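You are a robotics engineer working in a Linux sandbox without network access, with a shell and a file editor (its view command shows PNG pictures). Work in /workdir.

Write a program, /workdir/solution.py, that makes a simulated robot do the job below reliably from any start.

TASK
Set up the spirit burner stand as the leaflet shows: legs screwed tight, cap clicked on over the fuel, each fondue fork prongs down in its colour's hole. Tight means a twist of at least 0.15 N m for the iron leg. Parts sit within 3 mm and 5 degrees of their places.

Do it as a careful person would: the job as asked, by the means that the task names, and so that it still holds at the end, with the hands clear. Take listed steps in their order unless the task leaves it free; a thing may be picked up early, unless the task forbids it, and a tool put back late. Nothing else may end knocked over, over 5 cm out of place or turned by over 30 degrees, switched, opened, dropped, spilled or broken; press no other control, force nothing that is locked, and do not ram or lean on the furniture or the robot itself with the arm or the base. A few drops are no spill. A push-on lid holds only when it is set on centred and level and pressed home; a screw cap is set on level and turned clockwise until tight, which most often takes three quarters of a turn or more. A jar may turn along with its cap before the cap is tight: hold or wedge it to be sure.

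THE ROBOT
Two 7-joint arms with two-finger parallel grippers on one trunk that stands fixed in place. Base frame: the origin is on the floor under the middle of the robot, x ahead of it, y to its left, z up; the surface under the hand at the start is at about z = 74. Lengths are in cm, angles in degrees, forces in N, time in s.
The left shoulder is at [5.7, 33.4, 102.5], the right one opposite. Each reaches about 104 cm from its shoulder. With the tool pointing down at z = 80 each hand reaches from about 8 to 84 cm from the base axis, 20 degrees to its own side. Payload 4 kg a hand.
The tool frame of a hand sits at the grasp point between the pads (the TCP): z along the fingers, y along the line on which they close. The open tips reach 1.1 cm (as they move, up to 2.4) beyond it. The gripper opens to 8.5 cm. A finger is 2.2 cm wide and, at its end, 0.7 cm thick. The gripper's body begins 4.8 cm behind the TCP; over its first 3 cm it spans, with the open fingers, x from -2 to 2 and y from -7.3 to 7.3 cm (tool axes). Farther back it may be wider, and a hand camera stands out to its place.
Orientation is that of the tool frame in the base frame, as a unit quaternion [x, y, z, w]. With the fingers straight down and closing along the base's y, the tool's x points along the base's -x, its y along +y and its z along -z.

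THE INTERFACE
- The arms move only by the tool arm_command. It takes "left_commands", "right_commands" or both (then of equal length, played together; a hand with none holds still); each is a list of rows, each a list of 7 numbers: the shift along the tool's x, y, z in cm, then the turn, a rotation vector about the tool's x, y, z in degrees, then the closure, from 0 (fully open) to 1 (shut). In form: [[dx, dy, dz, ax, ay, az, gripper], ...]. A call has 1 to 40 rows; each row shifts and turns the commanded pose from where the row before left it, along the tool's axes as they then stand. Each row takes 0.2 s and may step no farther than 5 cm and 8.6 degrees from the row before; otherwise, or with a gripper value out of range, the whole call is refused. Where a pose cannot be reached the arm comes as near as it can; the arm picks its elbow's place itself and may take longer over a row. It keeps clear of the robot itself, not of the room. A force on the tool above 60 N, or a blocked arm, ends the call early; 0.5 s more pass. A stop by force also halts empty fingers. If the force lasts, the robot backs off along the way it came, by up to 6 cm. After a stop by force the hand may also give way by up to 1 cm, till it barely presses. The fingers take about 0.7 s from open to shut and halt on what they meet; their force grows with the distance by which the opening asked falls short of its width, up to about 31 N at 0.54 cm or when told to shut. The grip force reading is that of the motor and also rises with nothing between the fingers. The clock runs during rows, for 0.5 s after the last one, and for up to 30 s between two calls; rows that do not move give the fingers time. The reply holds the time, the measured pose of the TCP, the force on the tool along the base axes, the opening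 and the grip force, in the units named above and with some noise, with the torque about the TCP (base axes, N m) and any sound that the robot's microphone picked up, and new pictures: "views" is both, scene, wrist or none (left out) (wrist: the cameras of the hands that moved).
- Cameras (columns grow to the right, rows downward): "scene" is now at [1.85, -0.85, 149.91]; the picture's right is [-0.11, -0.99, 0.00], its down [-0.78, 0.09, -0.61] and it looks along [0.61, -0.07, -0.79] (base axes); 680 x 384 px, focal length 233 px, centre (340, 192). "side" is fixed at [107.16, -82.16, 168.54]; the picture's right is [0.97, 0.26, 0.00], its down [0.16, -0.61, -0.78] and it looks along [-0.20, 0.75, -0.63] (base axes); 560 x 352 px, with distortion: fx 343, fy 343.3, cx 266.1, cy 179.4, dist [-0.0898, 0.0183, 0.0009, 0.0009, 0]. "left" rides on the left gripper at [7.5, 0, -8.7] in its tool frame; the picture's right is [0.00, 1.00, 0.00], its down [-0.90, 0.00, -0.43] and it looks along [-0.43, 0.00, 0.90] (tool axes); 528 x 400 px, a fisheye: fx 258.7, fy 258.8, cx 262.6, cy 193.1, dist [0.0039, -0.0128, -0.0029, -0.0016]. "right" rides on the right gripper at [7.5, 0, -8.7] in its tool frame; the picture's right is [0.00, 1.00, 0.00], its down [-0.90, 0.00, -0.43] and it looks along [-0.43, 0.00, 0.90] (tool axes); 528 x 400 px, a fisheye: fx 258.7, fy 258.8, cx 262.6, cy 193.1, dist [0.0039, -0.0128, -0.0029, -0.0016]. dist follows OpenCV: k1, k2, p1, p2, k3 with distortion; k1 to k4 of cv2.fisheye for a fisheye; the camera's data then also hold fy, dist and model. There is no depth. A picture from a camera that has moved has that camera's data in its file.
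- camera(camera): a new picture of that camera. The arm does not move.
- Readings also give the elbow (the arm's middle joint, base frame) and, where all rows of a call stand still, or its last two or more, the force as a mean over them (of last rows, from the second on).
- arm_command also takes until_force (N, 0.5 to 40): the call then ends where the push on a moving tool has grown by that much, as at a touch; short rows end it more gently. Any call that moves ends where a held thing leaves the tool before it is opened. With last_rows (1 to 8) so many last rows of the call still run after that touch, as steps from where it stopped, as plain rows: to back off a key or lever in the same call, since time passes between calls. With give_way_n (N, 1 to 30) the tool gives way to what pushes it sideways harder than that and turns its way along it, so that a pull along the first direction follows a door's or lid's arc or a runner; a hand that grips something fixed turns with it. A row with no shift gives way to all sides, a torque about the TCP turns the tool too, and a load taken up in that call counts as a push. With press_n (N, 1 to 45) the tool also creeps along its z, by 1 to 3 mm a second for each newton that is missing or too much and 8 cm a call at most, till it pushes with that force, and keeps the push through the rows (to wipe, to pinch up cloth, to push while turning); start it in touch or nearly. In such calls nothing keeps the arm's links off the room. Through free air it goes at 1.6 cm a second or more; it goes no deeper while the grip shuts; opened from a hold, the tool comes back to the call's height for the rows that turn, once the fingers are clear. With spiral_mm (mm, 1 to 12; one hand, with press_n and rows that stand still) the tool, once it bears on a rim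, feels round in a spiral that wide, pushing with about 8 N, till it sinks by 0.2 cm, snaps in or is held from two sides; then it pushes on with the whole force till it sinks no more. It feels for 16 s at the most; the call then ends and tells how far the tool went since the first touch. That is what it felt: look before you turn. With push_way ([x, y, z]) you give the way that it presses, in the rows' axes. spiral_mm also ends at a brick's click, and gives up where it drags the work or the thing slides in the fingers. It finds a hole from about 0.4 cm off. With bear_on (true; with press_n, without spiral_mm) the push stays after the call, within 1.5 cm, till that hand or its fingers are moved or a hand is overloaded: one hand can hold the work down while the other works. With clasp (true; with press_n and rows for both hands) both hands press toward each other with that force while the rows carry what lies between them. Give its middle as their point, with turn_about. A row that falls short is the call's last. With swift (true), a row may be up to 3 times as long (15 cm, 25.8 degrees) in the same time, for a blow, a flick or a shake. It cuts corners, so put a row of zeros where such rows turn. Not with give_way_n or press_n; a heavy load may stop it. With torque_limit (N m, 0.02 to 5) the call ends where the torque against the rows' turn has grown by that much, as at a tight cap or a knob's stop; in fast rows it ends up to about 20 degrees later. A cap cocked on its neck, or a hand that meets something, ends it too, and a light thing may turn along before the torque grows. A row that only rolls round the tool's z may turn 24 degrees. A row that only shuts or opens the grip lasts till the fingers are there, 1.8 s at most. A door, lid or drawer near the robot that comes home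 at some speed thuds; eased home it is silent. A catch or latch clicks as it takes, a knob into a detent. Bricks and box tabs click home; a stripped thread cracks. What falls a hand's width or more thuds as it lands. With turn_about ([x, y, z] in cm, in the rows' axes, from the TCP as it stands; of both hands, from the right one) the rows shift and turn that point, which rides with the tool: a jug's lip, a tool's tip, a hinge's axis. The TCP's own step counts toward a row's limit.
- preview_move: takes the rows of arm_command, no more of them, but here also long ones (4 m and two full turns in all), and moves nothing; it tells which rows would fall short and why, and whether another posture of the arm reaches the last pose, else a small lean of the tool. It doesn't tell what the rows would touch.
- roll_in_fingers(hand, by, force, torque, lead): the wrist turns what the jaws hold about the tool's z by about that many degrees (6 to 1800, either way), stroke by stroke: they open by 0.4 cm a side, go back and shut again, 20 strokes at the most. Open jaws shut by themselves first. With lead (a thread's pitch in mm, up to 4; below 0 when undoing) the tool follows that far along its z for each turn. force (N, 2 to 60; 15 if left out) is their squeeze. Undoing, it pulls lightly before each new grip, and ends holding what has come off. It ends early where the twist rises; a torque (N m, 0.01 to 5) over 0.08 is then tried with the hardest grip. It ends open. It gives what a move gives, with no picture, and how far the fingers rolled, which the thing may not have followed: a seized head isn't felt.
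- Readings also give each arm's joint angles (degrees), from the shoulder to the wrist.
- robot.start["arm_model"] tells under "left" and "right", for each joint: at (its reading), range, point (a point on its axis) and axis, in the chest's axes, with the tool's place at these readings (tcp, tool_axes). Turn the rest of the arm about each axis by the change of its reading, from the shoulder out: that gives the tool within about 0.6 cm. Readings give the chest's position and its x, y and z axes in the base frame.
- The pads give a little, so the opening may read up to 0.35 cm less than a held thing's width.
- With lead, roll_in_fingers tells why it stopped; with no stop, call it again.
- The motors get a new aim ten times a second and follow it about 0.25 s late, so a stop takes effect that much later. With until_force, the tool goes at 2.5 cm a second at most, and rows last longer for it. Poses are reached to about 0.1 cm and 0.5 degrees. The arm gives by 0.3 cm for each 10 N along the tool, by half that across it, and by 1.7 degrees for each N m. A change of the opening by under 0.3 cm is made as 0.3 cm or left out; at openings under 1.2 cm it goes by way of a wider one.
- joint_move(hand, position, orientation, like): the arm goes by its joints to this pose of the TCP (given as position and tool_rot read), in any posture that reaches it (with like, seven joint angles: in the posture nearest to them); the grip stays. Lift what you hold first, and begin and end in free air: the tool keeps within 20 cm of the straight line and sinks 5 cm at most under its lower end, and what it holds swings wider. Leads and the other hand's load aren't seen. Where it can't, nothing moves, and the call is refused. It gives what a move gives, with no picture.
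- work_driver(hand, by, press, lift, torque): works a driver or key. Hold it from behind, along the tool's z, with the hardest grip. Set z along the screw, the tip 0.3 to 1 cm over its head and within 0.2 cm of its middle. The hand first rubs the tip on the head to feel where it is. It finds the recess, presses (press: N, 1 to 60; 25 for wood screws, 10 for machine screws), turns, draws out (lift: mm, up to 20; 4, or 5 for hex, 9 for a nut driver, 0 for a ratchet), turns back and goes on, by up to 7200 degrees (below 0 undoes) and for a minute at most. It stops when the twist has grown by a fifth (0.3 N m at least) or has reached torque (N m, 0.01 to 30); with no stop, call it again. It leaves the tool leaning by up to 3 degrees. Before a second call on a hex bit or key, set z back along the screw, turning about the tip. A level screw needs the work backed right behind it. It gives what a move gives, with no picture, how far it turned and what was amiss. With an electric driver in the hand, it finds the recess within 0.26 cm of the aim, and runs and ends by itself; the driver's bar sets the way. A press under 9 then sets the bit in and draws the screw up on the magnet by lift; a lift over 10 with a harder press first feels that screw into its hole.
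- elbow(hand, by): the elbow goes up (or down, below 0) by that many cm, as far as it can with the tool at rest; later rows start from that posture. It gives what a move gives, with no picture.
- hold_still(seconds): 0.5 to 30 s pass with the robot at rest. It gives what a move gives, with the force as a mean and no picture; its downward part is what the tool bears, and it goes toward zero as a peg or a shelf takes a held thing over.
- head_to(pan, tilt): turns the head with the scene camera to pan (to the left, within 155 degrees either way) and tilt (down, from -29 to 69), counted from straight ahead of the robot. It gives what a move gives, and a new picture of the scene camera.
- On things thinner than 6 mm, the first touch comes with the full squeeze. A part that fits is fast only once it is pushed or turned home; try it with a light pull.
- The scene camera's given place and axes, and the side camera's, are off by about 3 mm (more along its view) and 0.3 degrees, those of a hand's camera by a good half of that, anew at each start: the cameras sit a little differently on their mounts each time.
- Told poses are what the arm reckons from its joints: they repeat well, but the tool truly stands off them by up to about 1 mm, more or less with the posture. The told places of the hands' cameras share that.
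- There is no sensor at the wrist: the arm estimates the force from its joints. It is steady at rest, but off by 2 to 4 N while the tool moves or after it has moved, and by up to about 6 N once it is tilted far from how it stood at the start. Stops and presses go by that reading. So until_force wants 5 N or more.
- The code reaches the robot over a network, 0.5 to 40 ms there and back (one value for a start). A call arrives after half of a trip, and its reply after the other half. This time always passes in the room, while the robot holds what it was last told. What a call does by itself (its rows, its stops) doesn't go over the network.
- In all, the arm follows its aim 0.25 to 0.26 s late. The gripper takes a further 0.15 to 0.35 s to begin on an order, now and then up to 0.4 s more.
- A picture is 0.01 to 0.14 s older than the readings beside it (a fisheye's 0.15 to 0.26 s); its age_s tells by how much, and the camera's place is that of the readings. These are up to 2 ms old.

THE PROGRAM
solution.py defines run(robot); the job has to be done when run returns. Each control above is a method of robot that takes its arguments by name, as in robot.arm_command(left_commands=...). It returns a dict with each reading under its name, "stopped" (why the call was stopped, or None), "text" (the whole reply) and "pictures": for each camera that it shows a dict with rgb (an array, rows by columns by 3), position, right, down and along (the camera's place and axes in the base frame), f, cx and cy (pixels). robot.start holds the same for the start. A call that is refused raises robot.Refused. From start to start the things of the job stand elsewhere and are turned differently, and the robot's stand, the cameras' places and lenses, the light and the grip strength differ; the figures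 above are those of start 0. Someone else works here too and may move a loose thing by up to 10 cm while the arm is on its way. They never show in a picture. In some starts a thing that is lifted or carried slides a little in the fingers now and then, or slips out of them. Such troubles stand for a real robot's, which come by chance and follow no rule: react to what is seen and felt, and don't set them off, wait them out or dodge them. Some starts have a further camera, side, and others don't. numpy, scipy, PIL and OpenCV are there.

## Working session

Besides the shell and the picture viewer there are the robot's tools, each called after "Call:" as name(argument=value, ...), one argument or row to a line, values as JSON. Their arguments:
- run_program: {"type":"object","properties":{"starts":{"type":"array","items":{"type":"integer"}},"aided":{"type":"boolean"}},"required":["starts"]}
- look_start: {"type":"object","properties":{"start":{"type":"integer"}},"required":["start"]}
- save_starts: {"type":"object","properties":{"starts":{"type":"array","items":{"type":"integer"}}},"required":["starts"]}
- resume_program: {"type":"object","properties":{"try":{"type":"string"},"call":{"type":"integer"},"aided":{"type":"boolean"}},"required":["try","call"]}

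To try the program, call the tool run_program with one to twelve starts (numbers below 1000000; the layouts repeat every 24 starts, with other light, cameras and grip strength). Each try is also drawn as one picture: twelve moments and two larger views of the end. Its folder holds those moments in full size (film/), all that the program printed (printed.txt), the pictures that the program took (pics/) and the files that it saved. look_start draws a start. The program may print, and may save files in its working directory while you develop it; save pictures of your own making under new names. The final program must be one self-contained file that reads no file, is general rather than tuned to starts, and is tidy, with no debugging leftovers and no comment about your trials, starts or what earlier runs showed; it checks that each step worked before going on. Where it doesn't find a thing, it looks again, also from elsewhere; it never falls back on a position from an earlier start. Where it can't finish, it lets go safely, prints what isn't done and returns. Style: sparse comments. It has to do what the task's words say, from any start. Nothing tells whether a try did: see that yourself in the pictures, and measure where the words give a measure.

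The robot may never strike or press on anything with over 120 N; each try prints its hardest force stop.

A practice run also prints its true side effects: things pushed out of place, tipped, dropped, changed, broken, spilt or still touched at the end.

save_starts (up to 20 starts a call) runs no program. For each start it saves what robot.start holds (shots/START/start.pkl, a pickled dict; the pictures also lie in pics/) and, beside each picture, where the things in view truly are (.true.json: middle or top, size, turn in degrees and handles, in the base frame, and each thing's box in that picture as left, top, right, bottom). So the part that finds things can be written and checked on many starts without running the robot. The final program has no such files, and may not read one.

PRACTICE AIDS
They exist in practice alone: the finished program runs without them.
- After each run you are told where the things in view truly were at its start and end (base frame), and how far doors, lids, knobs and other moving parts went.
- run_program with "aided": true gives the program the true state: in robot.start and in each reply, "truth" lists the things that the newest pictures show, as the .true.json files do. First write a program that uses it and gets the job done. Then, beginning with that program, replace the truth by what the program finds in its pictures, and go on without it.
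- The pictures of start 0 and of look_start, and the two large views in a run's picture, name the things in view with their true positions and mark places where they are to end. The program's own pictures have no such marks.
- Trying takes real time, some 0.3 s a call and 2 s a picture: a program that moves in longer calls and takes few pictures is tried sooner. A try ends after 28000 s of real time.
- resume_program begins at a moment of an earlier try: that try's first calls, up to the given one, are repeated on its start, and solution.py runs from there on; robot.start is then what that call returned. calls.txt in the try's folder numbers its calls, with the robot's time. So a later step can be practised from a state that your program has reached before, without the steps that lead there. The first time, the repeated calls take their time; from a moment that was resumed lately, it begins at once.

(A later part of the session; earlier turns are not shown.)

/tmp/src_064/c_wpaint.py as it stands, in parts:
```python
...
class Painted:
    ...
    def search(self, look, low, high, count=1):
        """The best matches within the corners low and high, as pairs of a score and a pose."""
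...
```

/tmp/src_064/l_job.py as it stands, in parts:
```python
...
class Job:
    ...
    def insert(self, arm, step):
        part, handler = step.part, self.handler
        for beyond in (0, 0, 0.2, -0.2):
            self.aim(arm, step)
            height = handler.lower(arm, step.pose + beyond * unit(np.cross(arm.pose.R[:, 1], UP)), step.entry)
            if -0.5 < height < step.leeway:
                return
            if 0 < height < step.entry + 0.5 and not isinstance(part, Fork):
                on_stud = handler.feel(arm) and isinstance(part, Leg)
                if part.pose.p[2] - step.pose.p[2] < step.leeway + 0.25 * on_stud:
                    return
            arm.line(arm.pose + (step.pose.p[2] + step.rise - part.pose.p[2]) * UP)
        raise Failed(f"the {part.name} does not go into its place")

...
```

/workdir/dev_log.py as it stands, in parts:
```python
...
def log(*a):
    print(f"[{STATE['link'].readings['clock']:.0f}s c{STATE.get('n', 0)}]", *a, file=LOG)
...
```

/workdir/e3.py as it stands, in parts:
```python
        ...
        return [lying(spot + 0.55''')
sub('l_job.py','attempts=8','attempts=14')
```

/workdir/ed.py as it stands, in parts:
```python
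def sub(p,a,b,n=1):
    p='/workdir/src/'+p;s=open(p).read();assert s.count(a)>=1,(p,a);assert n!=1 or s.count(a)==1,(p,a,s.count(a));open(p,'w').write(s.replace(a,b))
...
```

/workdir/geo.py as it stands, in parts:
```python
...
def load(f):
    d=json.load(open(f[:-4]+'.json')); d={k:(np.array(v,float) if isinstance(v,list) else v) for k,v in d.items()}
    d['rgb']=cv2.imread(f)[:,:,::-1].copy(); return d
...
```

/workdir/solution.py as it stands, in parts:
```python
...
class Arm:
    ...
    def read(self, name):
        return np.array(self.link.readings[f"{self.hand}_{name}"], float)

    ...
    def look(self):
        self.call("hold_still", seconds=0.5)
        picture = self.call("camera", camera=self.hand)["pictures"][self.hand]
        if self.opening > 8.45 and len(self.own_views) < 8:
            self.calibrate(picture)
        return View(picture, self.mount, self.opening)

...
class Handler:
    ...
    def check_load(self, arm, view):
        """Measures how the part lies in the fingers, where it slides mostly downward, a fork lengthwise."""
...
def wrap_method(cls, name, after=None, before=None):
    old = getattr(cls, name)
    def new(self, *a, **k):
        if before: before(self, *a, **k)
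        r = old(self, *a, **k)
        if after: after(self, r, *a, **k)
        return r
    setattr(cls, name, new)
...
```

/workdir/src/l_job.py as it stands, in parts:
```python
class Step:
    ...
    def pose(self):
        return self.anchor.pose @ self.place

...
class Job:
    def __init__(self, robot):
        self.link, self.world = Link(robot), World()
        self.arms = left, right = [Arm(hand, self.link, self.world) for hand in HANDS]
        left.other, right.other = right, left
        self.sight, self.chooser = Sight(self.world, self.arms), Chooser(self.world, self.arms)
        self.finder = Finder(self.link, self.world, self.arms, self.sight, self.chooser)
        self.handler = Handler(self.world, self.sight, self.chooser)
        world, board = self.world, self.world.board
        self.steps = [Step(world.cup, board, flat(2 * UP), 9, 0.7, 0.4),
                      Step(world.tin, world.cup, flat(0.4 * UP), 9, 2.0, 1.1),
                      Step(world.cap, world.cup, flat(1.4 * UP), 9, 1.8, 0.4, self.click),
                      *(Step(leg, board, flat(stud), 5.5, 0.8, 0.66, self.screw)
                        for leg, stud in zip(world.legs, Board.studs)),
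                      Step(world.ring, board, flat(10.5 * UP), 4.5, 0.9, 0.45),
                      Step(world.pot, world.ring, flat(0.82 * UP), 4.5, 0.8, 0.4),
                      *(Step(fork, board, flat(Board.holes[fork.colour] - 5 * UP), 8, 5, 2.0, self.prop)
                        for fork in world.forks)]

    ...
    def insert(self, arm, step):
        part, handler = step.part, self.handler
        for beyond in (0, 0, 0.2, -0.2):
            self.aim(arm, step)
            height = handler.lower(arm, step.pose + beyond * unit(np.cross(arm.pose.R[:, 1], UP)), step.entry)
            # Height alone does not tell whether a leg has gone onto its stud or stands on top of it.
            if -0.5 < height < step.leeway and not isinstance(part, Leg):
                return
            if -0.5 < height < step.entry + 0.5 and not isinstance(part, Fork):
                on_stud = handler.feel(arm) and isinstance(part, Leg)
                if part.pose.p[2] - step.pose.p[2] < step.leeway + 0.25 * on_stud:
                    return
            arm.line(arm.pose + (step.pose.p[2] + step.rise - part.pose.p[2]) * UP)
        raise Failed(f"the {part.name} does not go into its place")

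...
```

Call:
run_program(
  starts=[1140,1141,1142,1143,1144,1145,1146,1147],
  aided=true,
)

```text
start 1140: the program ran to its end; ended at 1086 s after 527 calls; force stops 0; side effects: none; picture: runs/065_start1140/film.png
truly, at the start (base frame, cm): fondue board middle [61.3, 0.4, 77.5], turned 173.0 degrees; burner cup middle [48.8, 16.7, 75.2], turned -164.0 degrees; fuel tin middle [49.0, 25.7, 75.4], turned 101.0 degrees; pot ring middle [64.5, -40.6, 74.7], turned 89.0 degrees; small caquelon middle [37.7, -41.1, 77.4], turned 103.0 degrees; red dipping fork middle [70.6, 21.6, 76.1], turned 84.0 degrees; yellow dipping fork middle [71.1, 25.8, 76.1], turned 84.0 degrees; green dipping fork middle [71.6, 29.9, 76.1], turned 84.0 degrees; blue dipping fork middle [72.0, 34.1, 76.1], turned 84.0 degrees; iron leg middle [89.7, -21.3, 75.3], turned -4.0 degrees; iron leg middle [72.9, -20.7, 75.3], turned 138.0 degrees; iron leg middle [54.8, -17.5, 75.3], turned -105.0 degrees; burner cap middle [37.9, 24.9, 75.1], turned -122.0 degrees; leaflet middle [31.1, -4.5, 87.3], turned 90.0 degrees; fork rest middle [73.3, 27.6, 75.0], turned 84.0 degrees
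truly, at the end (base frame, cm): fondue board middle [58.2, 2.5, 77.5], turned 172.0 degrees; burner cup middle [61.9, 2.0, 77.2], turned -173.0 degrees; fuel tin middle [62.0, 2.0, 77.8], turned 93.0 degrees; pot ring middle [64.5, -40.6, 74.7], turned 89.0 degrees; small caquelon middle [37.7, -41.1, 77.4], turned 103.0 degrees; red dipping fork middle [70.6, 21.6, 76.1], turned 84.0 degrees; yellow dipping fork middle [71.1, 25.8, 76.1], turned 84.0 degrees; green dipping fork middle [71.6, 29.9, 76.1], turned 84.0 degrees; blue dipping fork middle [72.0, 34.1, 76.1], turned 84.0 degrees; iron leg middle [67.8, 4.3, 80.7], turned -44.0 degrees; iron leg middle [56.9, 5.9, 80.7], turned -47.0 degrees; iron leg middle [60.9, -4.4, 80.7], turned -76.0 degrees; burner cap middle [61.9, 2.0, 78.5], turned -162.0 degrees
end 1086 s, cpu 42 s, calls 527

start 1141: the program ran to its end; ended at 1093 s after 511 calls; force stops 0; side effects: none; picture: runs/065_start1141/film.png
truly, at the start (base frame, cm): fondue board middle [62.5, -0.9, 77.5], turned 87.0 degrees; burner cup middle [41.2, 29.8, 75.2], turned 167.0 degrees; fuel tin middle [75.5, 40.8, 75.4], turned -117.0 degrees; pot ring middle [79.4, -40.5, 74.7], turned -67.0 degrees; small caquelon middle [41.5, -39.5, 77.4], turned 84.0 degrees; red dipping fork middle [68.3, 17.7, 76.1], turned 89.0 degrees; yellow dipping fork middle [68.4, 21.9, 76.1], turned 89.0 degrees; green dipping fork middle [68.4, 26.1, 76.1], turned 89.0 degrees; blue dipping fork middle [68.5, 30.3, 76.1], turned 89.0 degrees; iron leg middle [85.6, -4.8, 75.3], turned -52.0 degrees; iron leg middle [75.2, -24.1, 75.3], turned -134.0 degrees; iron leg middle [56.9, -24.0, 75.3], turned -12.0 degrees; burner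 cap middle [46.2, -2.2, 75.1], turned -125.0 degrees; leaflet middle [31.1, -4.5, 87.3], turned 90.0 degrees; fork rest middle [70.4, 24.0, 75.0], turned 89.0 degrees
truly, at the end (base frame, cm): fondue board middle [61.6, -1.6, 77.5], turned 85.0 degrees; burner cup middle [61.3, -5.3, 77.2], turned 125.0 degrees; fuel tin middle [61.3, -5.3, 77.8], turned -166.0 degrees; pot ring middle [79.4, -40.5, 74.7], turned -67.0 degrees; small caquelon middle [41.5, -39.5, 77.4], turned 84.0 degrees; red dipping fork middle [68.3, 17.7, 76.1], turned 89.0 degrees; yellow dipping fork middle [68.4, 21.9, 76.1], turned 89.0 degrees; green dipping fork middle [68.4, 26.1, 76.1], turned 89.0 degrees; blue dipping fork middle [68.5, 30.3, 76.1], turned 89.0 degrees; iron leg middle [65.0, -0.1, 80.7], turned -100.0 degrees; iron leg middle [54.9, -4.8, 80.7], turned -58.0 degrees; iron leg middle [64.0, -11.1, 80.7], turned -67.0 degrees; burner cap middle [61.3, -5.3, 78.5], turned -148.0 degrees
112 s: the burner cup has moved
149 s: the burner cup slipped out of the fingers
end 1093 s, cpu 37 s, calls 511

start 1142: the program ran to its end; ended at 1027 s after 479 calls; force stops 0; side effects: none; picture: runs/065_start1142/film.png
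truly, at the start (base frame, cm): fondue board middle [52.4, 1.9, 77.5], turned -82.0 degrees; burner cup middle [74.9, -7.6, 75.2], turned -117.0 degrees; fuel tin middle [71.6, -20.1, 75.4], turned -73.0 degrees; pot ring middle [47.4, 36.9, 74.7], turned -154.0 degrees; small caquelon middle [83.0, 41.2, 77.4], turned -87.0 degrees; red dipping fork middle [55.6, -18.4, 76.1], turned -99.0 degrees; yellow dipping fork middle [55.0, -22.6, 76.1], turned -99.0 degrees; green dipping fork middle [54.3, -26.7, 76.1], turned -99.0 degrees; blue dipping fork middle [53.7, -30.9, 76.1], turned -99.0 degrees; iron leg middle [39.2, 21.9, 75.3], turned -29.0 degrees; iron leg middle [67.9, 13.9, 75.3], turned -102.0 degrees; iron leg middle [70.5, 3.4, 75.3], turned 25.0 degrees; burner cap middle [79.6, -33.4, 75.1], turned -138.0 degrees; fork rest middle [52.7, -24.3, 75.0], turned -99.0 degrees
truly, at the end (base frame, cm): fondue board middle [52.3, 1.9, 77.5], turned -82.0 degrees; burner cup middle [51.8, 5.7, 77.2], turned -44.0 degrees; fuel tin middle [51.8, 5.7, 77.8], turned 27.0 degrees; pot ring middle [47.4, 36.9, 74.7], turned -154.0 degrees; small caquelon middle [83.0, 41.2, 77.4], turned -87.0 degrees; red dipping fork middle [55.6, -18.4, 76.1], turned -99.0 degrees; yellow dipping fork middle [55.0, -22.6, 76.1], turned -99.0 degrees; green dipping fork middle [54.3, -26.7, 76.1], turned -99.0 degrees; blue dipping fork middle [53.7, -30.9, 76.1], turned -99.0 degrees; iron leg middle [58.1, 6.5, 80.7], turned 60.0 degrees; iron leg middle [47.8, 10.6, 80.7], turned -107.0 degrees; iron leg middle [49.4, -0.3, 80.7], turned 64.0 degrees; burner cap middle [51.8, 5.7, 78.5], turned -40.0 degrees
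156 s: the fuel tin is not where it was
end 1027 s, cpu 26 s, calls 479

start 1143: the program ran to its end; ended at 948 s after 431 calls; force stops 0; side effects: none; picture: runs/065_start1143/film.png
truly, at the start (base frame, cm): fondue board middle [45.9, 2.6, 77.5], turned -60.0 degrees; burner cup middle [66.1, -11.6, 75.2], turned -178.0 degrees; fuel tin middle [74.9, -32.2, 75.4], turned -68.0 degrees; pot ring middle [48.4, 41.8, 74.7], turned 84.0 degrees; small caquelon middle [77.1, 43.2, 77.4], turned -70.0 degrees; red dipping fork middle [60.6, -19.5, 76.1], turned -98.0 degrees; yellow dipping fork middle [60.0, -23.6, 76.1], turned -98.0 degrees; green dipping fork middle [59.3, -27.8, 76.1], turned -98.0 degrees; blue dipping fork middle [58.7, -31.9, 76.1], turned -98.0 degrees; iron leg middle [79.1, 21.6, 75.3], turned 84.0 degrees; iron leg middle [38.8, 25.7, 75.3], turned -100.0 degrees; iron leg middle [49.1, 26.2, 75.3], turned 164.0 degrees; burner cap middle [53.4, -40.4, 75.1], turned 176.0 degrees; fork rest middle [57.7, -25.4, 75.0], turned -98.0 degrees
truly, at the end (base frame, cm): fondue board middle [45.6, 2.9, 77.5], turned -60.0 degrees; burner cup middle [43.8, 6.2, 77.2], turned -147.0 degrees; fuel tin middle [43.9, 6.2, 77.8], turned -3.0 degrees; pot ring middle [48.4, 41.8, 74.7], turned 84.0 degrees; small caquelon middle [77.1, 43.2, 77.4], turned -70.0 degrees; red dipping fork middle [60.6, -19.5, 76.1], turned -98.0 degrees; yellow dipping fork middle [60.0, -23.6, 76.1], turned -98.0 degrees; green dipping fork middle [59.3, -27.8, 76.1], turned -98.0 degrees; blue dipping fork middle [58.7, -31.9, 76.1], turned -98.0 degrees; iron leg middle [49.3, 9.4, 80.7], turned 80.0 degrees; iron leg middle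 [38.2, 9.4, 80.7], turned 80.0 degrees; iron leg middle [43.8, -0.2, 80.7], turned 152.0 degrees; burner cap middle [43.8, 6.2, 78.5], turned -137.0 degrees
end 948 s, cpu 20 s, calls 431

start 1144: the program ran to its end; ended at 1091 s after 516 calls; force stops 0; side effects: none; picture: runs/065_start1144/film.png
truly, at the start (base frame, cm): fondue board middle [53.1, 0.7, 77.5], turned 97.0 degrees; burner cup middle [70.5, -10.2, 75.2], turned -39.0 degrees; fuel tin middle [83.6, -29.1, 75.4], turned -75.0 degrees; pot ring middle [45.7, 43.9, 74.7], turned 41.0 degrees; small caquelon middle [80.5, 40.0, 77.4], turned 173.0 degrees; red dipping fork middle [58.8, -19.0, 76.1], turned -86.0 degrees; yellow dipping fork middle [59.1, -23.2, 76.1], turned -86.0 degrees; green dipping fork middle [59.4, -27.4, 76.1], turned -86.0 degrees; blue dipping fork middle [59.6, -31.5, 76.1], turned -86.0 degrees; iron leg middle [57.0, 21.2, 75.3], turned 59.0 degrees; iron leg middle [71.3, 5.6, 75.3], turned 168.0 degrees; iron leg middle [39.0, 22.0, 75.3], turned 129.0 degrees; burner cap middle [77.9, -42.5, 75.1], turned 26.0 degrees; fork rest middle [57.2, -25.4, 75.0], turned -86.0 degrees
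truly, at the end (base frame, cm): fondue board middle [52.3, 0.2, 77.5], turned 94.0 degrees; burner cup middle [52.6, -3.5, 77.2], turned -20.0 degrees; fuel tin middle [52.7, -3.4, 77.8], turned 2.0 degrees; pot ring middle [45.7, 43.9, 74.7], turned 41.0 degrees; small caquelon middle [80.5, 40.0, 77.4], turned 173.0 degrees; red dipping fork middle [58.8, -19.0, 76.1], turned -86.0 degrees; yellow dipping fork middle [59.1, -23.2, 76.1], turned -86.0 degrees; green dipping fork middle [59.4, -27.4, 76.1], turned -86.0 degrees; blue dipping fork middle [59.6, -31.5, 76.1], turned -86.0 degrees; iron leg middle [55.3, 2.2, 80.7], turned 82.0 degrees; iron leg middle [56.2, -8.8, 80.7], turned 101.0 degrees; iron leg middle [46.2, -4.0, 80.7], turned 122.0 degrees; burner cap middle [52.6, -3.5, 78.5], turned 123.0 degrees
158 s: the fuel tin has moved
302 s: the leg 1 slipped out of the fingers
end 1091 s, cpu 24 s, calls 516

start 1145: the program ran to its end; ended at 1103 s after 523 calls; force stops 0; side effects: none; picture: runs/065_start1145/film.png
truly, at the start (base frame, cm): fondue board middle [64.5, -9.2, 77.5], turned 90.0 degrees; burner cup middle [52.2, 36.8, 75.2], turned -118.0 degrees; fuel tin middle [70.1, 33.5, 75.4], turned 107.0 degrees; pot ring middle [65.3, -33.2, 74.7], turned -177.0 degrees; small caquelon middle [48.9, -40.1, 77.4], turned -90.0 degrees; red dipping fork middle [69.0, 12.9, 76.1], turned 87.0 degrees; yellow dipping fork middle [69.2, 17.1, 76.1], turned 87.0 degrees; green dipping fork middle [69.4, 21.3, 76.1], turned 87.0 degrees; blue dipping fork middle [69.6, 25.5, 76.1], turned 87.0 degrees; iron leg middle [81.3, 3.4, 75.3], turned 74.0 degrees; iron leg middle [83.3, -26.5, 75.3], turned -59.0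 degrees; iron leg middle [50.0, -12.6, 75.3], turned 78.0 degrees; burner cap middle [29.6, 22.8, 75.1], turned -19.0 degrees; leaflet middle [35.7, -3.9, 87.3], turned 87.0 degrees; fork rest middle [71.3, 19.1, 75.0], turned 87.0 degrees
truly, at the end (base frame, cm): fondue board middle [63.5, -9.8, 77.5], turned 86.0 degrees; burner cup middle [63.3, -13.6, 77.2], turned -61.0 degrees; fuel tin middle [63.4, -13.6, 77.8], turned 119.0 degrees; pot ring middle [65.3, -33.2, 74.7], turned -177.0 degrees; small caquelon middle [48.9, -40.1, 77.4], turned -90.0 degrees; red dipping fork middle [69.0, 12.9, 76.1], turned 87.0 degrees; yellow dipping fork middle [69.2, 17.1, 76.1], turned 87.0 degrees; green dipping fork middle [69.4, 21.3, 76.1], turned 87.0 degrees; blue dipping fork middle [69.6, 25.5, 76.1], turned 87.0 degrees; iron leg middle [66.1, -19.3, 80.7], turned 107.0 degrees; iron leg middle [66.8, -8.3, 80.7], turned 32.0 degrees; iron leg middle [56.9, -13.1, 80.7], turned 104.0 degrees; burner cap middle [63.3, -13.6, 78.5], turned -18.0 degrees
end 1104 s, cpu 30 s, calls 523

start 1146: the program ran to its end; ended at 1335 s after 724 calls; force stops 0; side effects: none; picture: runs/065_start1146/film.png
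truly, at the start (base frame, cm): fondue board middle [53.8, -2.4, 77.5], turned 128.0 degrees; burner cup middle [74.8, -45.2, 75.2], turned -95.0 degrees; fuel tin middle [87.6, -35.7, 75.4], turned -123.0 degrees; pot ring middle [57.3, 39.5, 74.7], turned 27.0 degrees; small caquelon middle [83.0, 40.4, 77.4], turned -19.0 degrees; red dipping fork middle [65.8, -23.1, 76.1], turned -89.0 degrees; yellow dipping fork middle [65.9, -27.3, 76.1], turned -89.0 degrees; green dipping fork middle [66.0, -31.5, 76.1], turned -89.0 degrees; blue dipping fork middle [66.0, -35.7, 76.1], turned -89.0 degrees; iron leg middle [76.3, 17.4, 75.3], turned 109.0 degrees; iron leg middle [61.0, 18.9, 75.3], turned -168.0 degrees; iron leg middle [76.8, -4.0, 75.3], turned 35.0 degrees; burner cap middle [63.3, -43.5, 75.1], turned 65.0 degrees; fork rest middle [63.9, -29.4, 75.0], turned -89.0 degrees
truly, at the end (base frame, cm): fondue board middle [53.1, -1.9, 77.5], turned 126.0 degrees; burner cup middle [55.4, -4.9, 77.2], turned 4.0 degrees; fuel tin middle [55.4, -4.9, 77.8], turned -34.0 degrees; pot ring middle [57.3, 39.5, 74.7], turned 27.0 degrees; small caquelon middle [83.0, 40.4, 77.4], turned -19.0 degrees; red dipping fork middle [65.8, -23.1, 76.1], turned -89.0 degrees; yellow dipping fork middle [42.0, -25.2, 74.5], turned 30.0 degrees; green dipping fork middle [44.8, -19.0, 74.5], turned 30.0 degrees; blue dipping fork middle [41.0, 13.8, 74.5], turned -150.0 degrees; iron leg middle [50.1, -8.7, 80.7], turned 66.0 degrees; iron leg middle [61.2, -7.5, 80.7], turned -96.0 degrees; iron leg middle [54.6, 1.5, 80.7], turned 71.0 degrees; burner cap middle [55.4, -4.9, 78.5], turned 106.0 degrees
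115 s: the burner cup slipped out of the fingers
311 s: the blue fork has moved
334 s: the blue fork has moved
405 s: the burner cup has moved
431 s: the burner cup has moved
end 1335 s, cpu 49 s, calls 724

start 1147: the program ran to its end; ended at 1033 s after 500 calls; force stops 0; side effects: none; picture: runs/065_start1147/film.png
truly, at the start (base frame, cm): fondue board middle [61.6, -3.3, 77.5], turned 39.0 degrees; burner cup middle [48.4, 19.5, 75.2], turned -145.0 degrees; fuel tin middle [48.0, 30.5, 75.4], turned 8.0 degrees; pot ring middle [76.7, -44.7, 74.7], turned -46.0 degrees; small caquelon middle [50.1, -41.6, 77.4], turned 81.0 degrees; red dipping fork middle [67.3, 21.4, 76.1], turned 78.0 degrees; yellow dipping fork middle [68.2, 25.5, 76.1], turned 78.0 degrees; green dipping fork middle [69.0, 29.6, 76.1], turned 78.0 degrees; blue dipping fork middle [69.8, 33.7, 76.1], turned 78.0 degrees; iron leg middle [84.1, -10.3, 75.3], turned 33.0 degrees; iron leg middle [69.6, -25.3, 75.3], turned -44.0 degrees; iron leg middle [51.4, -23.6, 78.7], turned 77.0 degrees; burner cap middle [38.4, 26.8, 75.1], turned -165.0 degrees; leaflet middle [33.2, -3.5, 87.3], turned 91.0 degrees; fork rest middle [70.5, 27.1, 75.0], turned 78.0 degrees
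truly, at the end (base frame, cm): fondue board middle [61.4, -3.7, 77.5], turned 40.0 degrees; burner cup middle [58.6, -6.1, 77.2], turned -147.0 degrees; fuel tin middle [58.6, -6.1, 77.8], turned -6.0 degrees; pot ring middle [76.7, -44.7, 74.7], turned -46.0 degrees; small caquelon middle [50.1, -41.6, 77.4], turned 81.0 degrees; red dipping fork middle [67.3, 21.4, 76.1], turned 78.0 degrees; yellow dipping fork middle [68.2, 25.5, 76.1], turned 78.0 degrees; green dipping fork middle [69.0, 29.6, 76.1], turned 78.0 degrees; blue dipping fork middle [69.8, 33.7, 76.1], turned 78.0 degrees; iron leg middle [64.9, -5.0, 80.7], turned -22.0 degrees; iron leg middle [54.5, -1.2, 80.7], turned -93.0 degrees; iron leg middle [56.3, -12.1, 80.7], turned 90.0 degrees; burner cap middle [58.6, -6.1, 78.5], turned 161.0 degrees
end 1033 s, cpu 24 s, calls 500
```

```bash
cd /workdir && cat > t109.py <<'E'
import glob,re,sys
for f in sorted(glob.glob(f'runs/{sys.argv[1]}*/log.txt')):
    out=[];lastS=''
    for l in open(f):
        m=re.search(r'\[(\d+)s.*LOWERED leg \d (\S+) off',l)
        if m: L=(int(m[1]),m[2])
        m=re.search(r'spiral.*touch: \[(.*?)\]',l)
        if m: lastS=m[1].replace(' ','')
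        m=re.search(r'\[(\d+)s.*FELT (\w+) leg \d (\S+)',l)
        if m: out.append(f"| {L[1]}>{m[3]} {m[2][0]} {int(m[1])-L[0]}s ({lastS})")
        m=re.search(r'fingers rolled: (\d+)',l)
        if m: out.append('r'+m[1]+('!' if 'nothing' in l else ''))
    print(f[9:-8],' '.join(out))
E
python t109.py 065
```

```text
start1140 | 0.38>0.22 F 17s (-0.28,-0.4,-0.16) r1020 r415 | 0.44>0.36 F 17s (-0.14,-0.21,-0.08) r750 r656 | 0.50>0.39 F 17s (-0.33,-0.43,-0.1) r850 r578
start1141 | 0.51>0.44 F 17s (-0.46,-0.25,-0.06) r880 r553 | 0.51>0.43 F 15s (-0.59,-0.54,-0.06) r1030 r399 | 0.54>0.53 T 8s (-0.01,0.01,-0.02) r880 r553
start1142 | 0.82>0.41 T 8s (0.01,-0.08,-0.4) r780 r630 | 0.88>0.49 T 10s (-0.17,-0.32,-0.4) r780 r631 | 0.89>0.47 T 15s (-0.08,-0.1,-0.42) r780 r656
start1143 | 0.51>0.48 T 7s (-0.06,0.2,-0.05) r960 r466 | 0.57>0.50 T 10s (-0.33,0.2,-0.08) r810 r605 | 0.57>0.54 T 7s (0.03,-0.01,-0.03) r780 r630
start1144 | 0.51>0.47 T 11s (-0.49,0.14,-0.05) r840 r579 | 0.43>0.36 F 9s (-0.5,-0.64,-0.07) r1030 r383 | 0.49>0.44 F 17s (-0.19,0.16,-0.05) r780 r630
start1145 | 0.63>0.59 F 17s (-0.37,0.1,-0.05) r930 r501 | 0.51>0.40 F 13s (-0.96,-0.58,-0.09) r1010 r424 | 0.90>0.43 T 9s (-0.12,0.12,-0.45) r1020 r399
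start1146 | 0.55>0.53 F 11s (-0.85,0.44,-0.04) r960 r451 | 0.97>0.49 T 11s (-0.3,0.15,-0.49) r750 r682 | 0.39>0.28 F 17s (-0.13,0.18,-0.13) r950 r451
start1147 | 0.50>0.46 F 17s (-0.14,-0.58,-0.05) r850 r579 | 0.95>0.50 T 11s (-0.46,0.02,-0.46) r1030 r393 | 0.63>0.61 T 6s (-0.01,-0.02,-0.02) r840 r563
```

```bash
cd /workdir && cp /tmp/src_064/l_job.py src/l_job.py && python - <<'E'
from ed import *
sub('l_job.py','''            if -0.5 < height < step.leeway:
                return
''','''            if isinstance(part, Leg):
                # The top of the stud may have pushed it up in the fingers.
                handler.check_load(arm, arm.look())
                height = max(height, part.pose.p[2] - step.pose.p[2])
            if -0.5 < height < step.leeway:
                return
''')
sub('l_job.py','step.leeway + 0.25 * on_stud','step.leeway + 0.33 * on_stud')
sub('l_job.py','5.5, 0.8, 0.66, self.screw','5.5, 0.8, 0.58, self.screw')
E
./mk.sh 6; cat >> solution.py <<'E'
wrap_method(Handler, "feel", lambda s, r, arm: log("  FELT", r, arm.load.part.name, f"{arm.load.part.pose.p[2] - 76:.2f}"))
wrap_method(Handler, "check_load", lambda s, r, arm, view: arm.load.part.pose.p[2] < 77.3 and log("  SEEN", arm.load.part.name, f"{arm.load.part.pose.p[2] - 76:.2f}"))
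E
cat > t109.py <<'E'
import glob,re,sys
for f in sorted(glob.glob(f'runs/{sys.argv[1]}*/log.txt')):
    out=[];on=False
    for l in open(f):
        m=re.search(r'LOWERED leg \d (\S+) off',l)
        if m: L=m[1];on=True
        if '] grasp' in l or 'locate' in l: on=False
        m=re.search(r'SEEN leg \d (\S+)',l)
        if m and on: out.append(f'| {L} seen {m[1]}')
        m=re.search(r'FELT (\w+) leg \d (\S+)',l)
        if m: out.append(f">{m[2]}{m[1][0]}")
        m=re.search(r'fingers rolled: (\d+)',l)
        if m: out.append('r'+m[1]+('!' if 'nothing' in l else ''))
    print(f[9:-8],' '.join(out))
E
```

```text
(no output)
```

Call:
run_program(
  starts=[1148,1149,1150,1151,236,229],
  aided=true,
)

```text
start 1148: the program ran to its end; ended at 974 s after 442 calls; force stops 0; side effects: none; picture: runs/066_start1148/film.png
truly, at the start (base frame, cm): fondue board middle [53.6, -7.4, 77.5], turned -41.0 degrees; burner cup middle [73.7, -49.6, 75.2], turned -74.0 degrees; fuel tin middle [71.9, -42.0, 75.4], turned 114.0 degrees; pot ring middle [61.5, 35.0, 74.7], turned -112.0 degrees; small caquelon middle [85.5, 29.9, 77.4], turned 86.0 degrees; red dipping fork middle [55.1, -29.1, 76.1], turned -89.0 degrees; yellow dipping fork middle [55.1, -33.3, 76.1], turned -89.0 degrees; green dipping fork middle [55.2, -37.5, 76.1], turned -89.0 degrees; blue dipping fork middle [55.2, -41.7, 76.1], turned -89.0 degrees; iron leg middle [56.6, 17.3, 75.3], turned 142.0 degrees; iron leg middle [42.7, 20.1, 75.3], turned 105.0 degrees; iron leg middle [69.6, 19.7, 75.3], turned 162.0 degrees; burner cap middle [75.9, -31.6, 75.1], turned -129.0 degrees; fork rest middle [53.2, -35.4, 75.0], turned -89.0 degrees
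truly, at the end (base frame, cm): fondue board middle [53.3, -7.3, 77.5], turned -42.0 degrees; burner cup middle [50.5, -4.8, 77.2], turned -15.0 degrees; fuel tin middle [50.4, -4.9, 77.8], turned 157.0 degrees; pot ring middle [61.5, 35.0, 74.7], turned -112.0 degrees; small caquelon middle [85.5, 29.9, 77.4], turned 86.0 degrees; red dipping fork middle [55.1, -29.1, 76.1], turned -89.0 degrees; yellow dipping fork middle [55.1, -33.3, 76.1], turned -89.0 degrees; green dipping fork middle [55.2, -37.5, 76.1], turned -89.0 degrees; blue dipping fork middle [55.2, -41.7, 76.1], turned -89.0 degrees; iron leg middle [52.4, -10.9, 80.7], turned 81.0 degrees; iron leg middle [54.8, -0.1, 80.7], turned 78.0 degrees; iron leg middle [44.2, -3.5, 80.7], turned 80.0 degrees; burner cap middle [50.5, -4.8, 78.5], turned -90.0 degrees; fork rest middle [53.2, -35.4, 75.0], turned -89.0 degrees
end 974 s, cpu 21 s, calls 441

start 1149: the program ran to its end; ended at 960 s after 440 calls; force stops 0; side effects: none; picture: runs/066_start1149/film.png
truly, at the start (base frame, cm): fondue board middle [54.8, -5.7, 77.5], turned 172.0 degrees; burner cup middle [81.1, -11.9, 75.2], turned 136.0 degrees; fuel tin middle [83.7, -32.5, 75.4], turned -163.0 degrees; pot ring middle [54.0, 41.5, 74.7], turned -31.0 degrees; small caquelon middle [83.2, 36.3, 77.4], turned -102.0 degrees; red dipping fork middle [68.2, -22.9, 76.1], turned -90.0 degrees; yellow dipping fork middle [68.2, -27.1, 76.1], turned -90.0 degrees; green dipping fork middle [68.2, -31.3, 76.1], turned -90.0 degrees; blue dipping fork middle [68.2, -35.5, 76.1], turned -90.0 degrees; iron leg middle [62.0, 17.1, 75.3], turned 161.0 degrees; iron leg middle [44.9, 16.7, 75.3], turned 170.0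 degrees; iron leg middle [75.2, 14.3, 75.3], turned -107.0 degrees; burner cap middle [60.3, -46.5, 75.1], turned -41.0 degrees; fork rest middle [66.2, -29.2, 75.0], turned -90.0 degrees
truly, at the end (base frame, cm): fondue board middle [54.3, -5.5, 77.5], turned 173.0 degrees; burner cup middle [58.1, -6.0, 77.2], turned -128.0 degrees; fuel tin middle [58.0, -6.0, 77.8], turned -54.0 degrees; pot ring middle [54.0, 41.5, 74.7], turned -31.0 degrees; small caquelon middle [83.2, 36.3, 77.4], turned -102.0 degrees; red dipping fork middle [68.2, -22.9, 76.1], turned -90.0 degrees; yellow dipping fork middle [68.2, -27.1, 76.1], turned -90.0 degrees; green dipping fork middle [68.2, -31.3, 76.1], turned -90.0 degrees; blue dipping fork middle [68.2, -35.5, 76.1], turned -90.0 degrees; iron leg middle [64.0, -3.5, 80.7], turned 177.0 degrees; iron leg middle [57.3, -12.3, 80.7], turned 133.0 degrees; iron leg middle [53.0, -2.1, 80.7], turned 163.0 degrees; burner cap middle [58.1, -6.0, 78.5], turned -7.0 degrees
end 960 s, cpu 21 s, calls 440

start 1150: the program ran to its end; ended at 1014 s after 456 calls; force stops 0; side effects: none; picture: runs/066_start1150/film.png
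truly, at the start (base frame, cm): fondue board middle [59.9, 4.0, 77.5], turned 89.0 degrees; burner cup middle [76.8, 17.6, 75.2], turned -137.0 degrees; fuel tin middle [76.6, -3.9, 75.4], turned 41.0 degrees; pot ring middle [61.4, 38.8, 74.7], turned -86.0 degrees; small caquelon middle [85.4, 44.6, 77.4], turned 123.0 degrees; red dipping fork middle [54.3, -19.4, 76.1], turned -112.0 degrees; yellow dipping fork middle [52.7, -23.3, 76.1], turned -112.0 degrees; green dipping fork middle [51.1, -27.1, 76.1], turned -112.0 degrees; blue dipping fork middle [49.5, -31.0, 76.1], turned -112.0 degrees; iron leg middle [38.0, 19.5, 75.3], turned -150.0 degrees; iron leg middle [65.4, 24.0, 75.3], turned 173.0 degrees; iron leg middle [42.3, 7.9, 75.3], turned 116.0 degrees; burner cap middle [75.4, -38.4, 75.1], turned -9.0 degrees; fork rest middle [50.0, -24.4, 75.0], turned -112.0 degrees
truly, at the end (base frame, cm): fondue board middle [59.0, 4.1, 77.5], turned 87.0 degrees; burner cup middle [58.8, 0.4, 77.2], turned -136.0 degrees; fuel tin middle [58.9, 0.5, 77.8], turned 102.0 degrees; pot ring middle [61.4, 38.8, 74.7], turned -86.0 degrees; small caquelon middle [85.4, 44.6, 77.4], turned 123.0 degrees; red dipping fork middle [54.3, -19.4, 76.1], turned -112.0 degrees; yellow dipping fork middle [52.7, -23.3, 76.1], turned -112.0 degrees; green dipping fork middle [51.1, -27.1, 76.1], turned -112.0 degrees; blue dipping fork middle [49.5, -31.0, 76.1], turned -112.0 degrees; iron leg middle [52.4, 0.7, 80.7], turned -120.0 degrees; iron leg middle [62.2, 5.7, 80.7], turned 164.0 degrees; iron leg middle [61.7, -5.3, 80.7], turned 135.0 degrees; burner cap middle [58.8, 0.4, 78.5], turned 33.0 degrees
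end 1014 s, cpu 22 s, calls 456

start 1151: the program ran to its end; ended at 1065 s after 547 calls; force stops 0; side effects: none; picture: runs/066_start1151/film.png
truly, at the start (base frame, cm): fondue board middle [61.6, 0.1, 77.5], turned -93.0 degrees; burner cup middle [90.8, -27.5, 75.2], turned -111.0 degrees; fuel tin middle [78.9, 3.8, 75.4], turned -11.0 degrees; pot ring middle [54.9, 41.3, 74.7], turned 47.0 degrees; small caquelon middle [80.9, 43.4, 77.4], turned -50.0 degrees; red dipping fork middle [64.8, -20.8, 76.1], turned -84.0 degrees; yellow dipping fork middle [65.2, -24.9, 76.1], turned -84.0 degrees; green dipping fork middle [65.6, -29.1, 76.1], turned -84.0 degrees; blue dipping fork middle [66.0, -33.3, 76.1], turned -84.0 degrees; iron leg middle [75.6, 19.5, 75.3], turned 86.0 degrees; iron leg middle [61.0, 25.3, 75.3], turned 159.0 degrees; iron leg middle [47.1, -1.3, 75.3], turned 98.0 degrees; burner cap middle [58.5, -43.6, 75.1], turned -58.0 degrees; fork rest middle [63.4, -27.2, 75.0], turned -84.0 degrees
truly, at the end (base frame, cm): fondue board middle [61.6, 0.2, 77.5], turned -93.0 degrees; burner cup middle [61.8, 3.9, 77.2], turned -19.0 degrees; fuel tin middle [61.8, 3.9, 77.8], turned 16.0 degrees; pot ring middle [54.9, 41.3, 74.7], turned 47.0 degrees; small caquelon middle [80.9, 43.4, 77.4], turned -50.0 degrees; red dipping fork middle [64.8, -20.8, 76.1], turned -84.0 degrees; yellow dipping fork middle [65.2, -24.9, 76.1], turned -84.0 degrees; green dipping fork middle [65.6, -29.1, 76.1], turned -84.0 degrees; blue dipping fork middle [66.0, -33.3, 76.1], turned -84.0 degrees; iron leg middle [58.3, -1.4, 80.7], turned 79.0 degrees; iron leg middle [58.9, 9.6, 80.7], turned -164.0 degrees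; iron leg middle [68.2, 3.6, 80.7], turned 75.0 degrees; burner cap middle [61.8, 3.9, 78.5], turned -16.0 degrees
598 s: the leg 2 slipped out of the fingers
end 1065 s, cpu 28 s, calls 547

start 236: the program ran to its end; ended at 1150 s after 577 calls; force stops 0; side effects: none; picture: runs/066_start236/film.png
truly, at the start (base frame, cm): fondue board middle [53.6, -7.4, 77.5], turned -41.0 degrees; burner cup middle [73.7, -49.6, 75.2], turned -74.0 degrees; fuel tin middle [71.9, -42.0, 75.4], turned 114.0 degrees; pot ring middle [61.5, 35.0, 74.7], turned -112.0 degrees; small caquelon middle [85.5, 29.9, 77.4], turned 86.0 degrees; red dipping fork middle [55.1, -29.1, 76.1], turned -89.0 degrees; yellow dipping fork middle [55.1, -33.3, 76.1], turned -89.0 degrees; green dipping fork middle [55.2, -37.5, 76.1], turned -89.0 degrees; blue dipping fork middle [55.2, -41.7, 76.1], turned -89.0 degrees; iron leg middle [56.6, 17.3, 75.3], turned 142.0 degrees; iron leg middle [42.7, 20.1, 75.3], turned 105.0 degrees; iron leg middle [69.6, 19.7, 75.3], turned 162.0 degrees; burner cap middle [75.9, -31.6, 75.1], turned -129.0 degrees; fork rest middle [53.2, -35.4, 75.0], turned -89.0 degrees
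truly, at the end (base frame, cm): fondue board middle [53.5, -7.3, 77.5], turned -41.0 degrees; burner cup middle [50.8, -4.8, 77.2], turned -9.0 degrees; fuel tin middle [50.8, -4.9, 77.8], turned 153.0 degrees; pot ring middle [61.5, 35.0, 74.7], turned -112.0 degrees; small caquelon middle [85.5, 29.9, 77.4], turned 86.0 degrees; red dipping fork middle [55.1, -29.1, 76.1], turned -89.0 degrees; yellow dipping fork middle [55.1, -33.3, 76.1], turned -89.0 degrees; green dipping fork middle [55.2, -37.5, 76.1], turned -89.0 degrees; blue dipping fork middle [55.2, -41.7, 76.1], turned -89.0 degrees; iron leg middle [44.4, -3.6, 80.7], turned 67.0 degrees; iron leg middle [54.9, 0.0, 80.7], turned 79.0 degrees; iron leg middle [52.8, -10.9, 80.7], turned 49.0 degrees; burner cap middle [50.8, -4.8, 78.5], turned 149.0 degrees; fork rest middle [53.2, -35.4, 75.0], turned -89.0 degrees
259 s: the cap does not click
the burner cap met something on the way down
609 s: the leg 2 slipped out of the fingers
865 s: the leg 3 slipped out of the fingers
910 s: the leg 3 slipped out of the fingers
end 1150 s, cpu 30 s, calls 577

start 229: the program ran to its end; ended at 989 s after 476 calls; force stops 0; side effects: none; picture: runs/066_start229/film.png
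truly, at the start (base frame, cm): fondue board middle [62.5, -0.9, 77.5], turned 87.0 degrees; burner cup middle [41.2, 29.8, 75.2], turned 167.0 degrees; fuel tin middle [75.5, 40.8, 75.4], turned -117.0 degrees; pot ring middle [79.4, -40.5, 74.7], turned -67.0 degrees; small caquelon middle [41.5, -39.5, 77.4], turned 84.0 degrees; red dipping fork middle [68.3, 17.7, 76.1], turned 89.0 degrees; yellow dipping fork middle [68.4, 21.9, 76.1], turned 89.0 degrees; green dipping fork middle [68.4, 26.1, 76.1], turned 89.0 degrees; blue dipping fork middle [68.5, 30.3, 76.1], turned 89.0 degrees; iron leg middle [85.6, -4.8, 75.3], turned -52.0 degrees; iron leg middle [75.2, -24.1, 75.3], turned -134.0 degrees; iron leg middle [56.9, -24.0, 75.3], turned -12.0 degrees; burner cap middle [46.2, -2.2, 75.1], turned -125.0 degrees; fork rest middle [70.4, 24.0, 75.0], turned 89.0 degrees; leaflet middle [31.1, -4.5, 87.3], turned 90.0 degrees
truly, at the end (base frame, cm): fondue board middle [62.4, -0.9, 77.5], turned 86.0 degrees; burner cup middle [62.2, -4.6, 77.2], turned 149.0 degrees; fuel tin middle [62.1, -4.5, 77.8], turned -164.0 degrees; pot ring middle [79.4, -40.5, 74.7], turned -67.0 degrees; small caquelon middle [41.5, -39.5, 77.4], turned 84.0 degrees; red dipping fork middle [68.3, 17.7, 76.1], turned 89.0 degrees; yellow dipping fork middle [68.4, 21.9, 76.1], turned 89.0 degrees; green dipping fork middle [68.4, 26.1, 76.1], turned 89.0 degrees; blue dipping fork middle [68.5, 30.3, 76.1], turned 89.0 degrees; iron leg middle [65.1, -10.4, 80.7], turned -140.0 degrees; iron leg middle [65.8, 0.7, 80.7], turned -86.0 degrees; iron leg middle [55.8, -4.3, 80.7], turned -59.0 degrees; burner cap middle [62.2, -4.6, 78.5], turned -146.0 degrees
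end 989 s, cpu 25 s, calls 476
```

```bash
cd /workdir && python t109.py 066
```

```text
start1148 | 0.47 seen 0.47 r780 r631 | 0.55 seen 0.54 r800 r605 | 0.60 seen 0.59 >0.47F r780 r630
start1149 | 0.51 seen 0.55 r970 r450 | 0.45 seen 0.46 r760 r656 | 0.59 seen 0.57 >0.52F r790 r631
start1150 | 0.59 seen 0.58 >0.45F r801 r630 | 1.01 seen 1.01 >0.52T r960 r450 | 0.59 seen 0.58 >0.44F r770 r656
start1151 | 0.49 seen 0.49 r760 r656 | 0.53 seen 0.53 r780 r630 | 0.43 seen 0.43 r970 r440
start229 | 0.83 seen 0.83 >0.40F r1030 r383 | 0.49 seen 0.52 r870 r553 | 0.54 seen 0.55 r840 r589
start236 | 0.84 seen 0.84 >0.45T r780 r631 | 0.53 seen 0.52 r950 r476 | 0.50 seen 0.50 r780 r656
```

```bash
cd /workdir && awk '/grasp burner cap/{p=1} p{print} /DONE burner cap/{exit}' runs/066_start236/log.txt | cut -c1-230 | head -70
```

```text
[208s c151] grasp burner cap right cost 3.4 tilt 0 to [50.7  -4.71 77.4 ]
[215s c156]   locate burner cap True 0.85/126 at [ 75.93 -31.44  76.2 ] by [-0.02 -0.03  0.  ] 0.0deg
[218s c159]   locate burner cap True 0.88/126 at [ 75.93 -31.44  76.2 ] by [0. 0. 0.] 0.0deg
[221s c162]   locate burner cap True 0.94/126 at [ 75.93 -31.43  76.2 ] by [-0.  0.  0.] 0.0deg
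[226s c167]   grasped 5.7
[229s c170]     fit burner cap hand 0.82/92 [ 0.01  0.02 -0.13] 0.0deg
[229s c170]     fit burner cap hand 0.92/91 [-0.04  0.07 -0.05] 0.1deg
[234s c175]     fit burner cap hand 0.90/92 [-0.01 -0.    0.01] 0.0deg
[234s c175]     fit board aim 0.94/245 [0.01 0.02 0.  ] 0.0deg
[234s c175]     fit burner cup aim 0.75/68 [ 0.03  0.05 -0.  ] 0.0deg
[239s c178]     fit burner cap hand 0.85/92 [0.   0.01 0.02] 0.0deg
[239s c178]     fit burner cap hand 0.90/91 [-0.09  0.03  0.11] 0.2deg
[239s c178]     fit board aim 0.89/391 [-0.01  0.    0.  ] 0.0deg
[239s c178]     fit burner cup aim 0.79/80 [0.04 0.04 0.  ] 0.0deg
[246s c184]   LOWERED burner cap 0.98 off [-0.01  0.07] F [-1.2  0.4  1.6]
[254s c185]   stopped arm_command stopped in row 8 (right hand): it sank and bears again, or is held from two sides; the commanded pose is now the measured one
[254s c185]   spiral ['the right tool went since the first touch: [-0.2, -0.17, -0.57]', 'stopped in row 8 (right hand): it sank and bears again, or is held from two sides; the commanded pose is now the measured one']
[254s c185]   FELT True burner cap 1.78
[259s c187] !! 259 s: the cap does not click
[261s c190]     fit burner cap hand 0.18/39 [0.   0.   0.01] 0.0deg
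[261s c190]     fit burner cap hand 0.53/43 [-0.16  0.06 -0.23] 9.4deg
[261s c190]     fit burner cap hand 1.00/17 [ 0.   -0.02 -0.12] 1.3deg
[261s c190]   SEEN burner cap -0.63
[269s c196]     fit burner cap hand 0.35/98 [-0.01  0.01  0.01] 0.0deg
[269s c196]     fit burner cap hand 0.32/91 [-0.08 -0.12  0.73] 11.5deg
[269s c196]     fit burner cap hand 0.19/91 [-0.13 -0.25  0.51] 4.0deg
[269s c196]     fit burner cap hand 0.13/106 [0.13 0.28 1.09] 18.1deg
[269s c196]     fit burner cap hand 0.11/126 [-0.04  0.01 -0.56] 0.2deg
[269s c196]     fit burner cap hand 0.29/93 [-0.13 -0.19 -0.27] 12.0deg
[269s c196]     fit burner cap hand 0.90/72 [0.12 0.23 0.84] 7.3deg
[273s c197]   LOWERED burner cap 1.39 off [0.02 0.05] F [-1.2  0.7  2.3]
[277s c200] !! the burner cap met something on the way down
[287s c206] leaflet 0.66 [83.55 -4.52] 177
[287s c206] survey unsure: [('burner cap', [61.0, 6.0])] missing: []
[294s c210]   locate burner cap True 0.83/127 at [60.13  4.39 76.2 ] by [-0.9  -1.65 -0.  ] 0.0deg
[294s c210] grasp burner cap left cost 2.3 tilt 0 to [50.75 -4.64 77.4 ]
[301s c214]   locate burner cap True 0.87/126 at [60.17  4.39 76.2 ] by [ 0.04 -0.    0.  ] 0.0deg
[305s c217]   locate burner cap True 0.81/126 at [60.16  4.4  76.2 ] by [-0.    0.01 -0.  ] 0.0deg
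[310s c220]   locate burner cap True 0.92/120 at [60.15  4.43 76.2 ] by [-0.01  0.03  0.  ] 0.0deg
[315s c225]   grasped 5.73
[317s c228]     fit burner cap hand 0.93/92 [-0.   -0.   -0.09] 0.0deg
[320s c231]     fit burner cap hand 0.92/91 [ 0.   -0.01  0.01] 0.0deg
[320s c231]     fit board aim 0.86/259 [ 0.02 -0.26 -0.  ] 0.3deg
[320s c231]     fit burner cup aim 0.87/71 [-0.04 -0.06 -0.  ] 0.0deg
[324s c234]     fit burner cap hand 0.91/91 [-0.  0.  0.] 0.0deg
[324s c234]     fit board aim 0.84/490 [-0.    0.01 -0.  ] 0.0deg
[324s c234]     fit burner cup aim 0.84/88 [-0.04 -0.06 -0.  ] 0.0deg
[331s c240]   LOWERED burner cap 0.87 off [ 0.01 -0.01] F [1.8 0.2 0. ]
[339s c241]   stopped arm_command stopped in row 8 (left hand): it sank and bears again, or is held from two sides; the commanded pose is now the measured one
[339s c241]   spiral ['the left tool went since the first touch: [0.23, 0.04, 0.03]', 'stopped in row 8 (left hand): it sank and bears again, or is held from two sides; the commanded pose is now the measured one']
[339s c241]   FELT True burner cap 1.50
[341s c242]   heard snap arm_command
[346s c247]   locate burner cap True 0.93/126 at [50.87 -4.95 79.6 ] by [ 0.11 -0.04  0.  ] 0.0deg
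[346s c247] DONE burner cap [-0.   0.   3.4] 30.0 lean 0.0
```

```bash
cd /workdir && cat src/*.py > solution.py && python -c "import ast;ast.parse(open('solution.py').read())" && awk 'length>120' solution.py; cp -r src /tmp/src_067; diff -r /tmp/src_064 src; md5sum solution.py
```

```text
diff -r /tmp/src_064/l_job.py src/l_job.py
44c44
<                       *(Step(leg, board, flat(stud), 5.5, 0.8, 0.66, self.screw)
---
>                       *(Step(leg, board, flat(stud), 5.5, 0.8, 0.58, self.screw)
185a186,189
>             if isinstance(part, Leg):
>                 # The top of the stud may have pushed it up in the fingers.
>                 handler.check_load(arm, arm.look())
>                 height = max(height, part.pose.p[2] - step.pose.p[2])
190c194
<                 if part.pose.p[2] - step.pose.p[2] < step.leeway + 0.25 * on_stud:
---
>                 if part.pose.p[2] - step.pose.p[2] < step.leeway + 0.33 * on_stud:
8d34fb52265edb9454e71ec0bdc13508  solution.py
```

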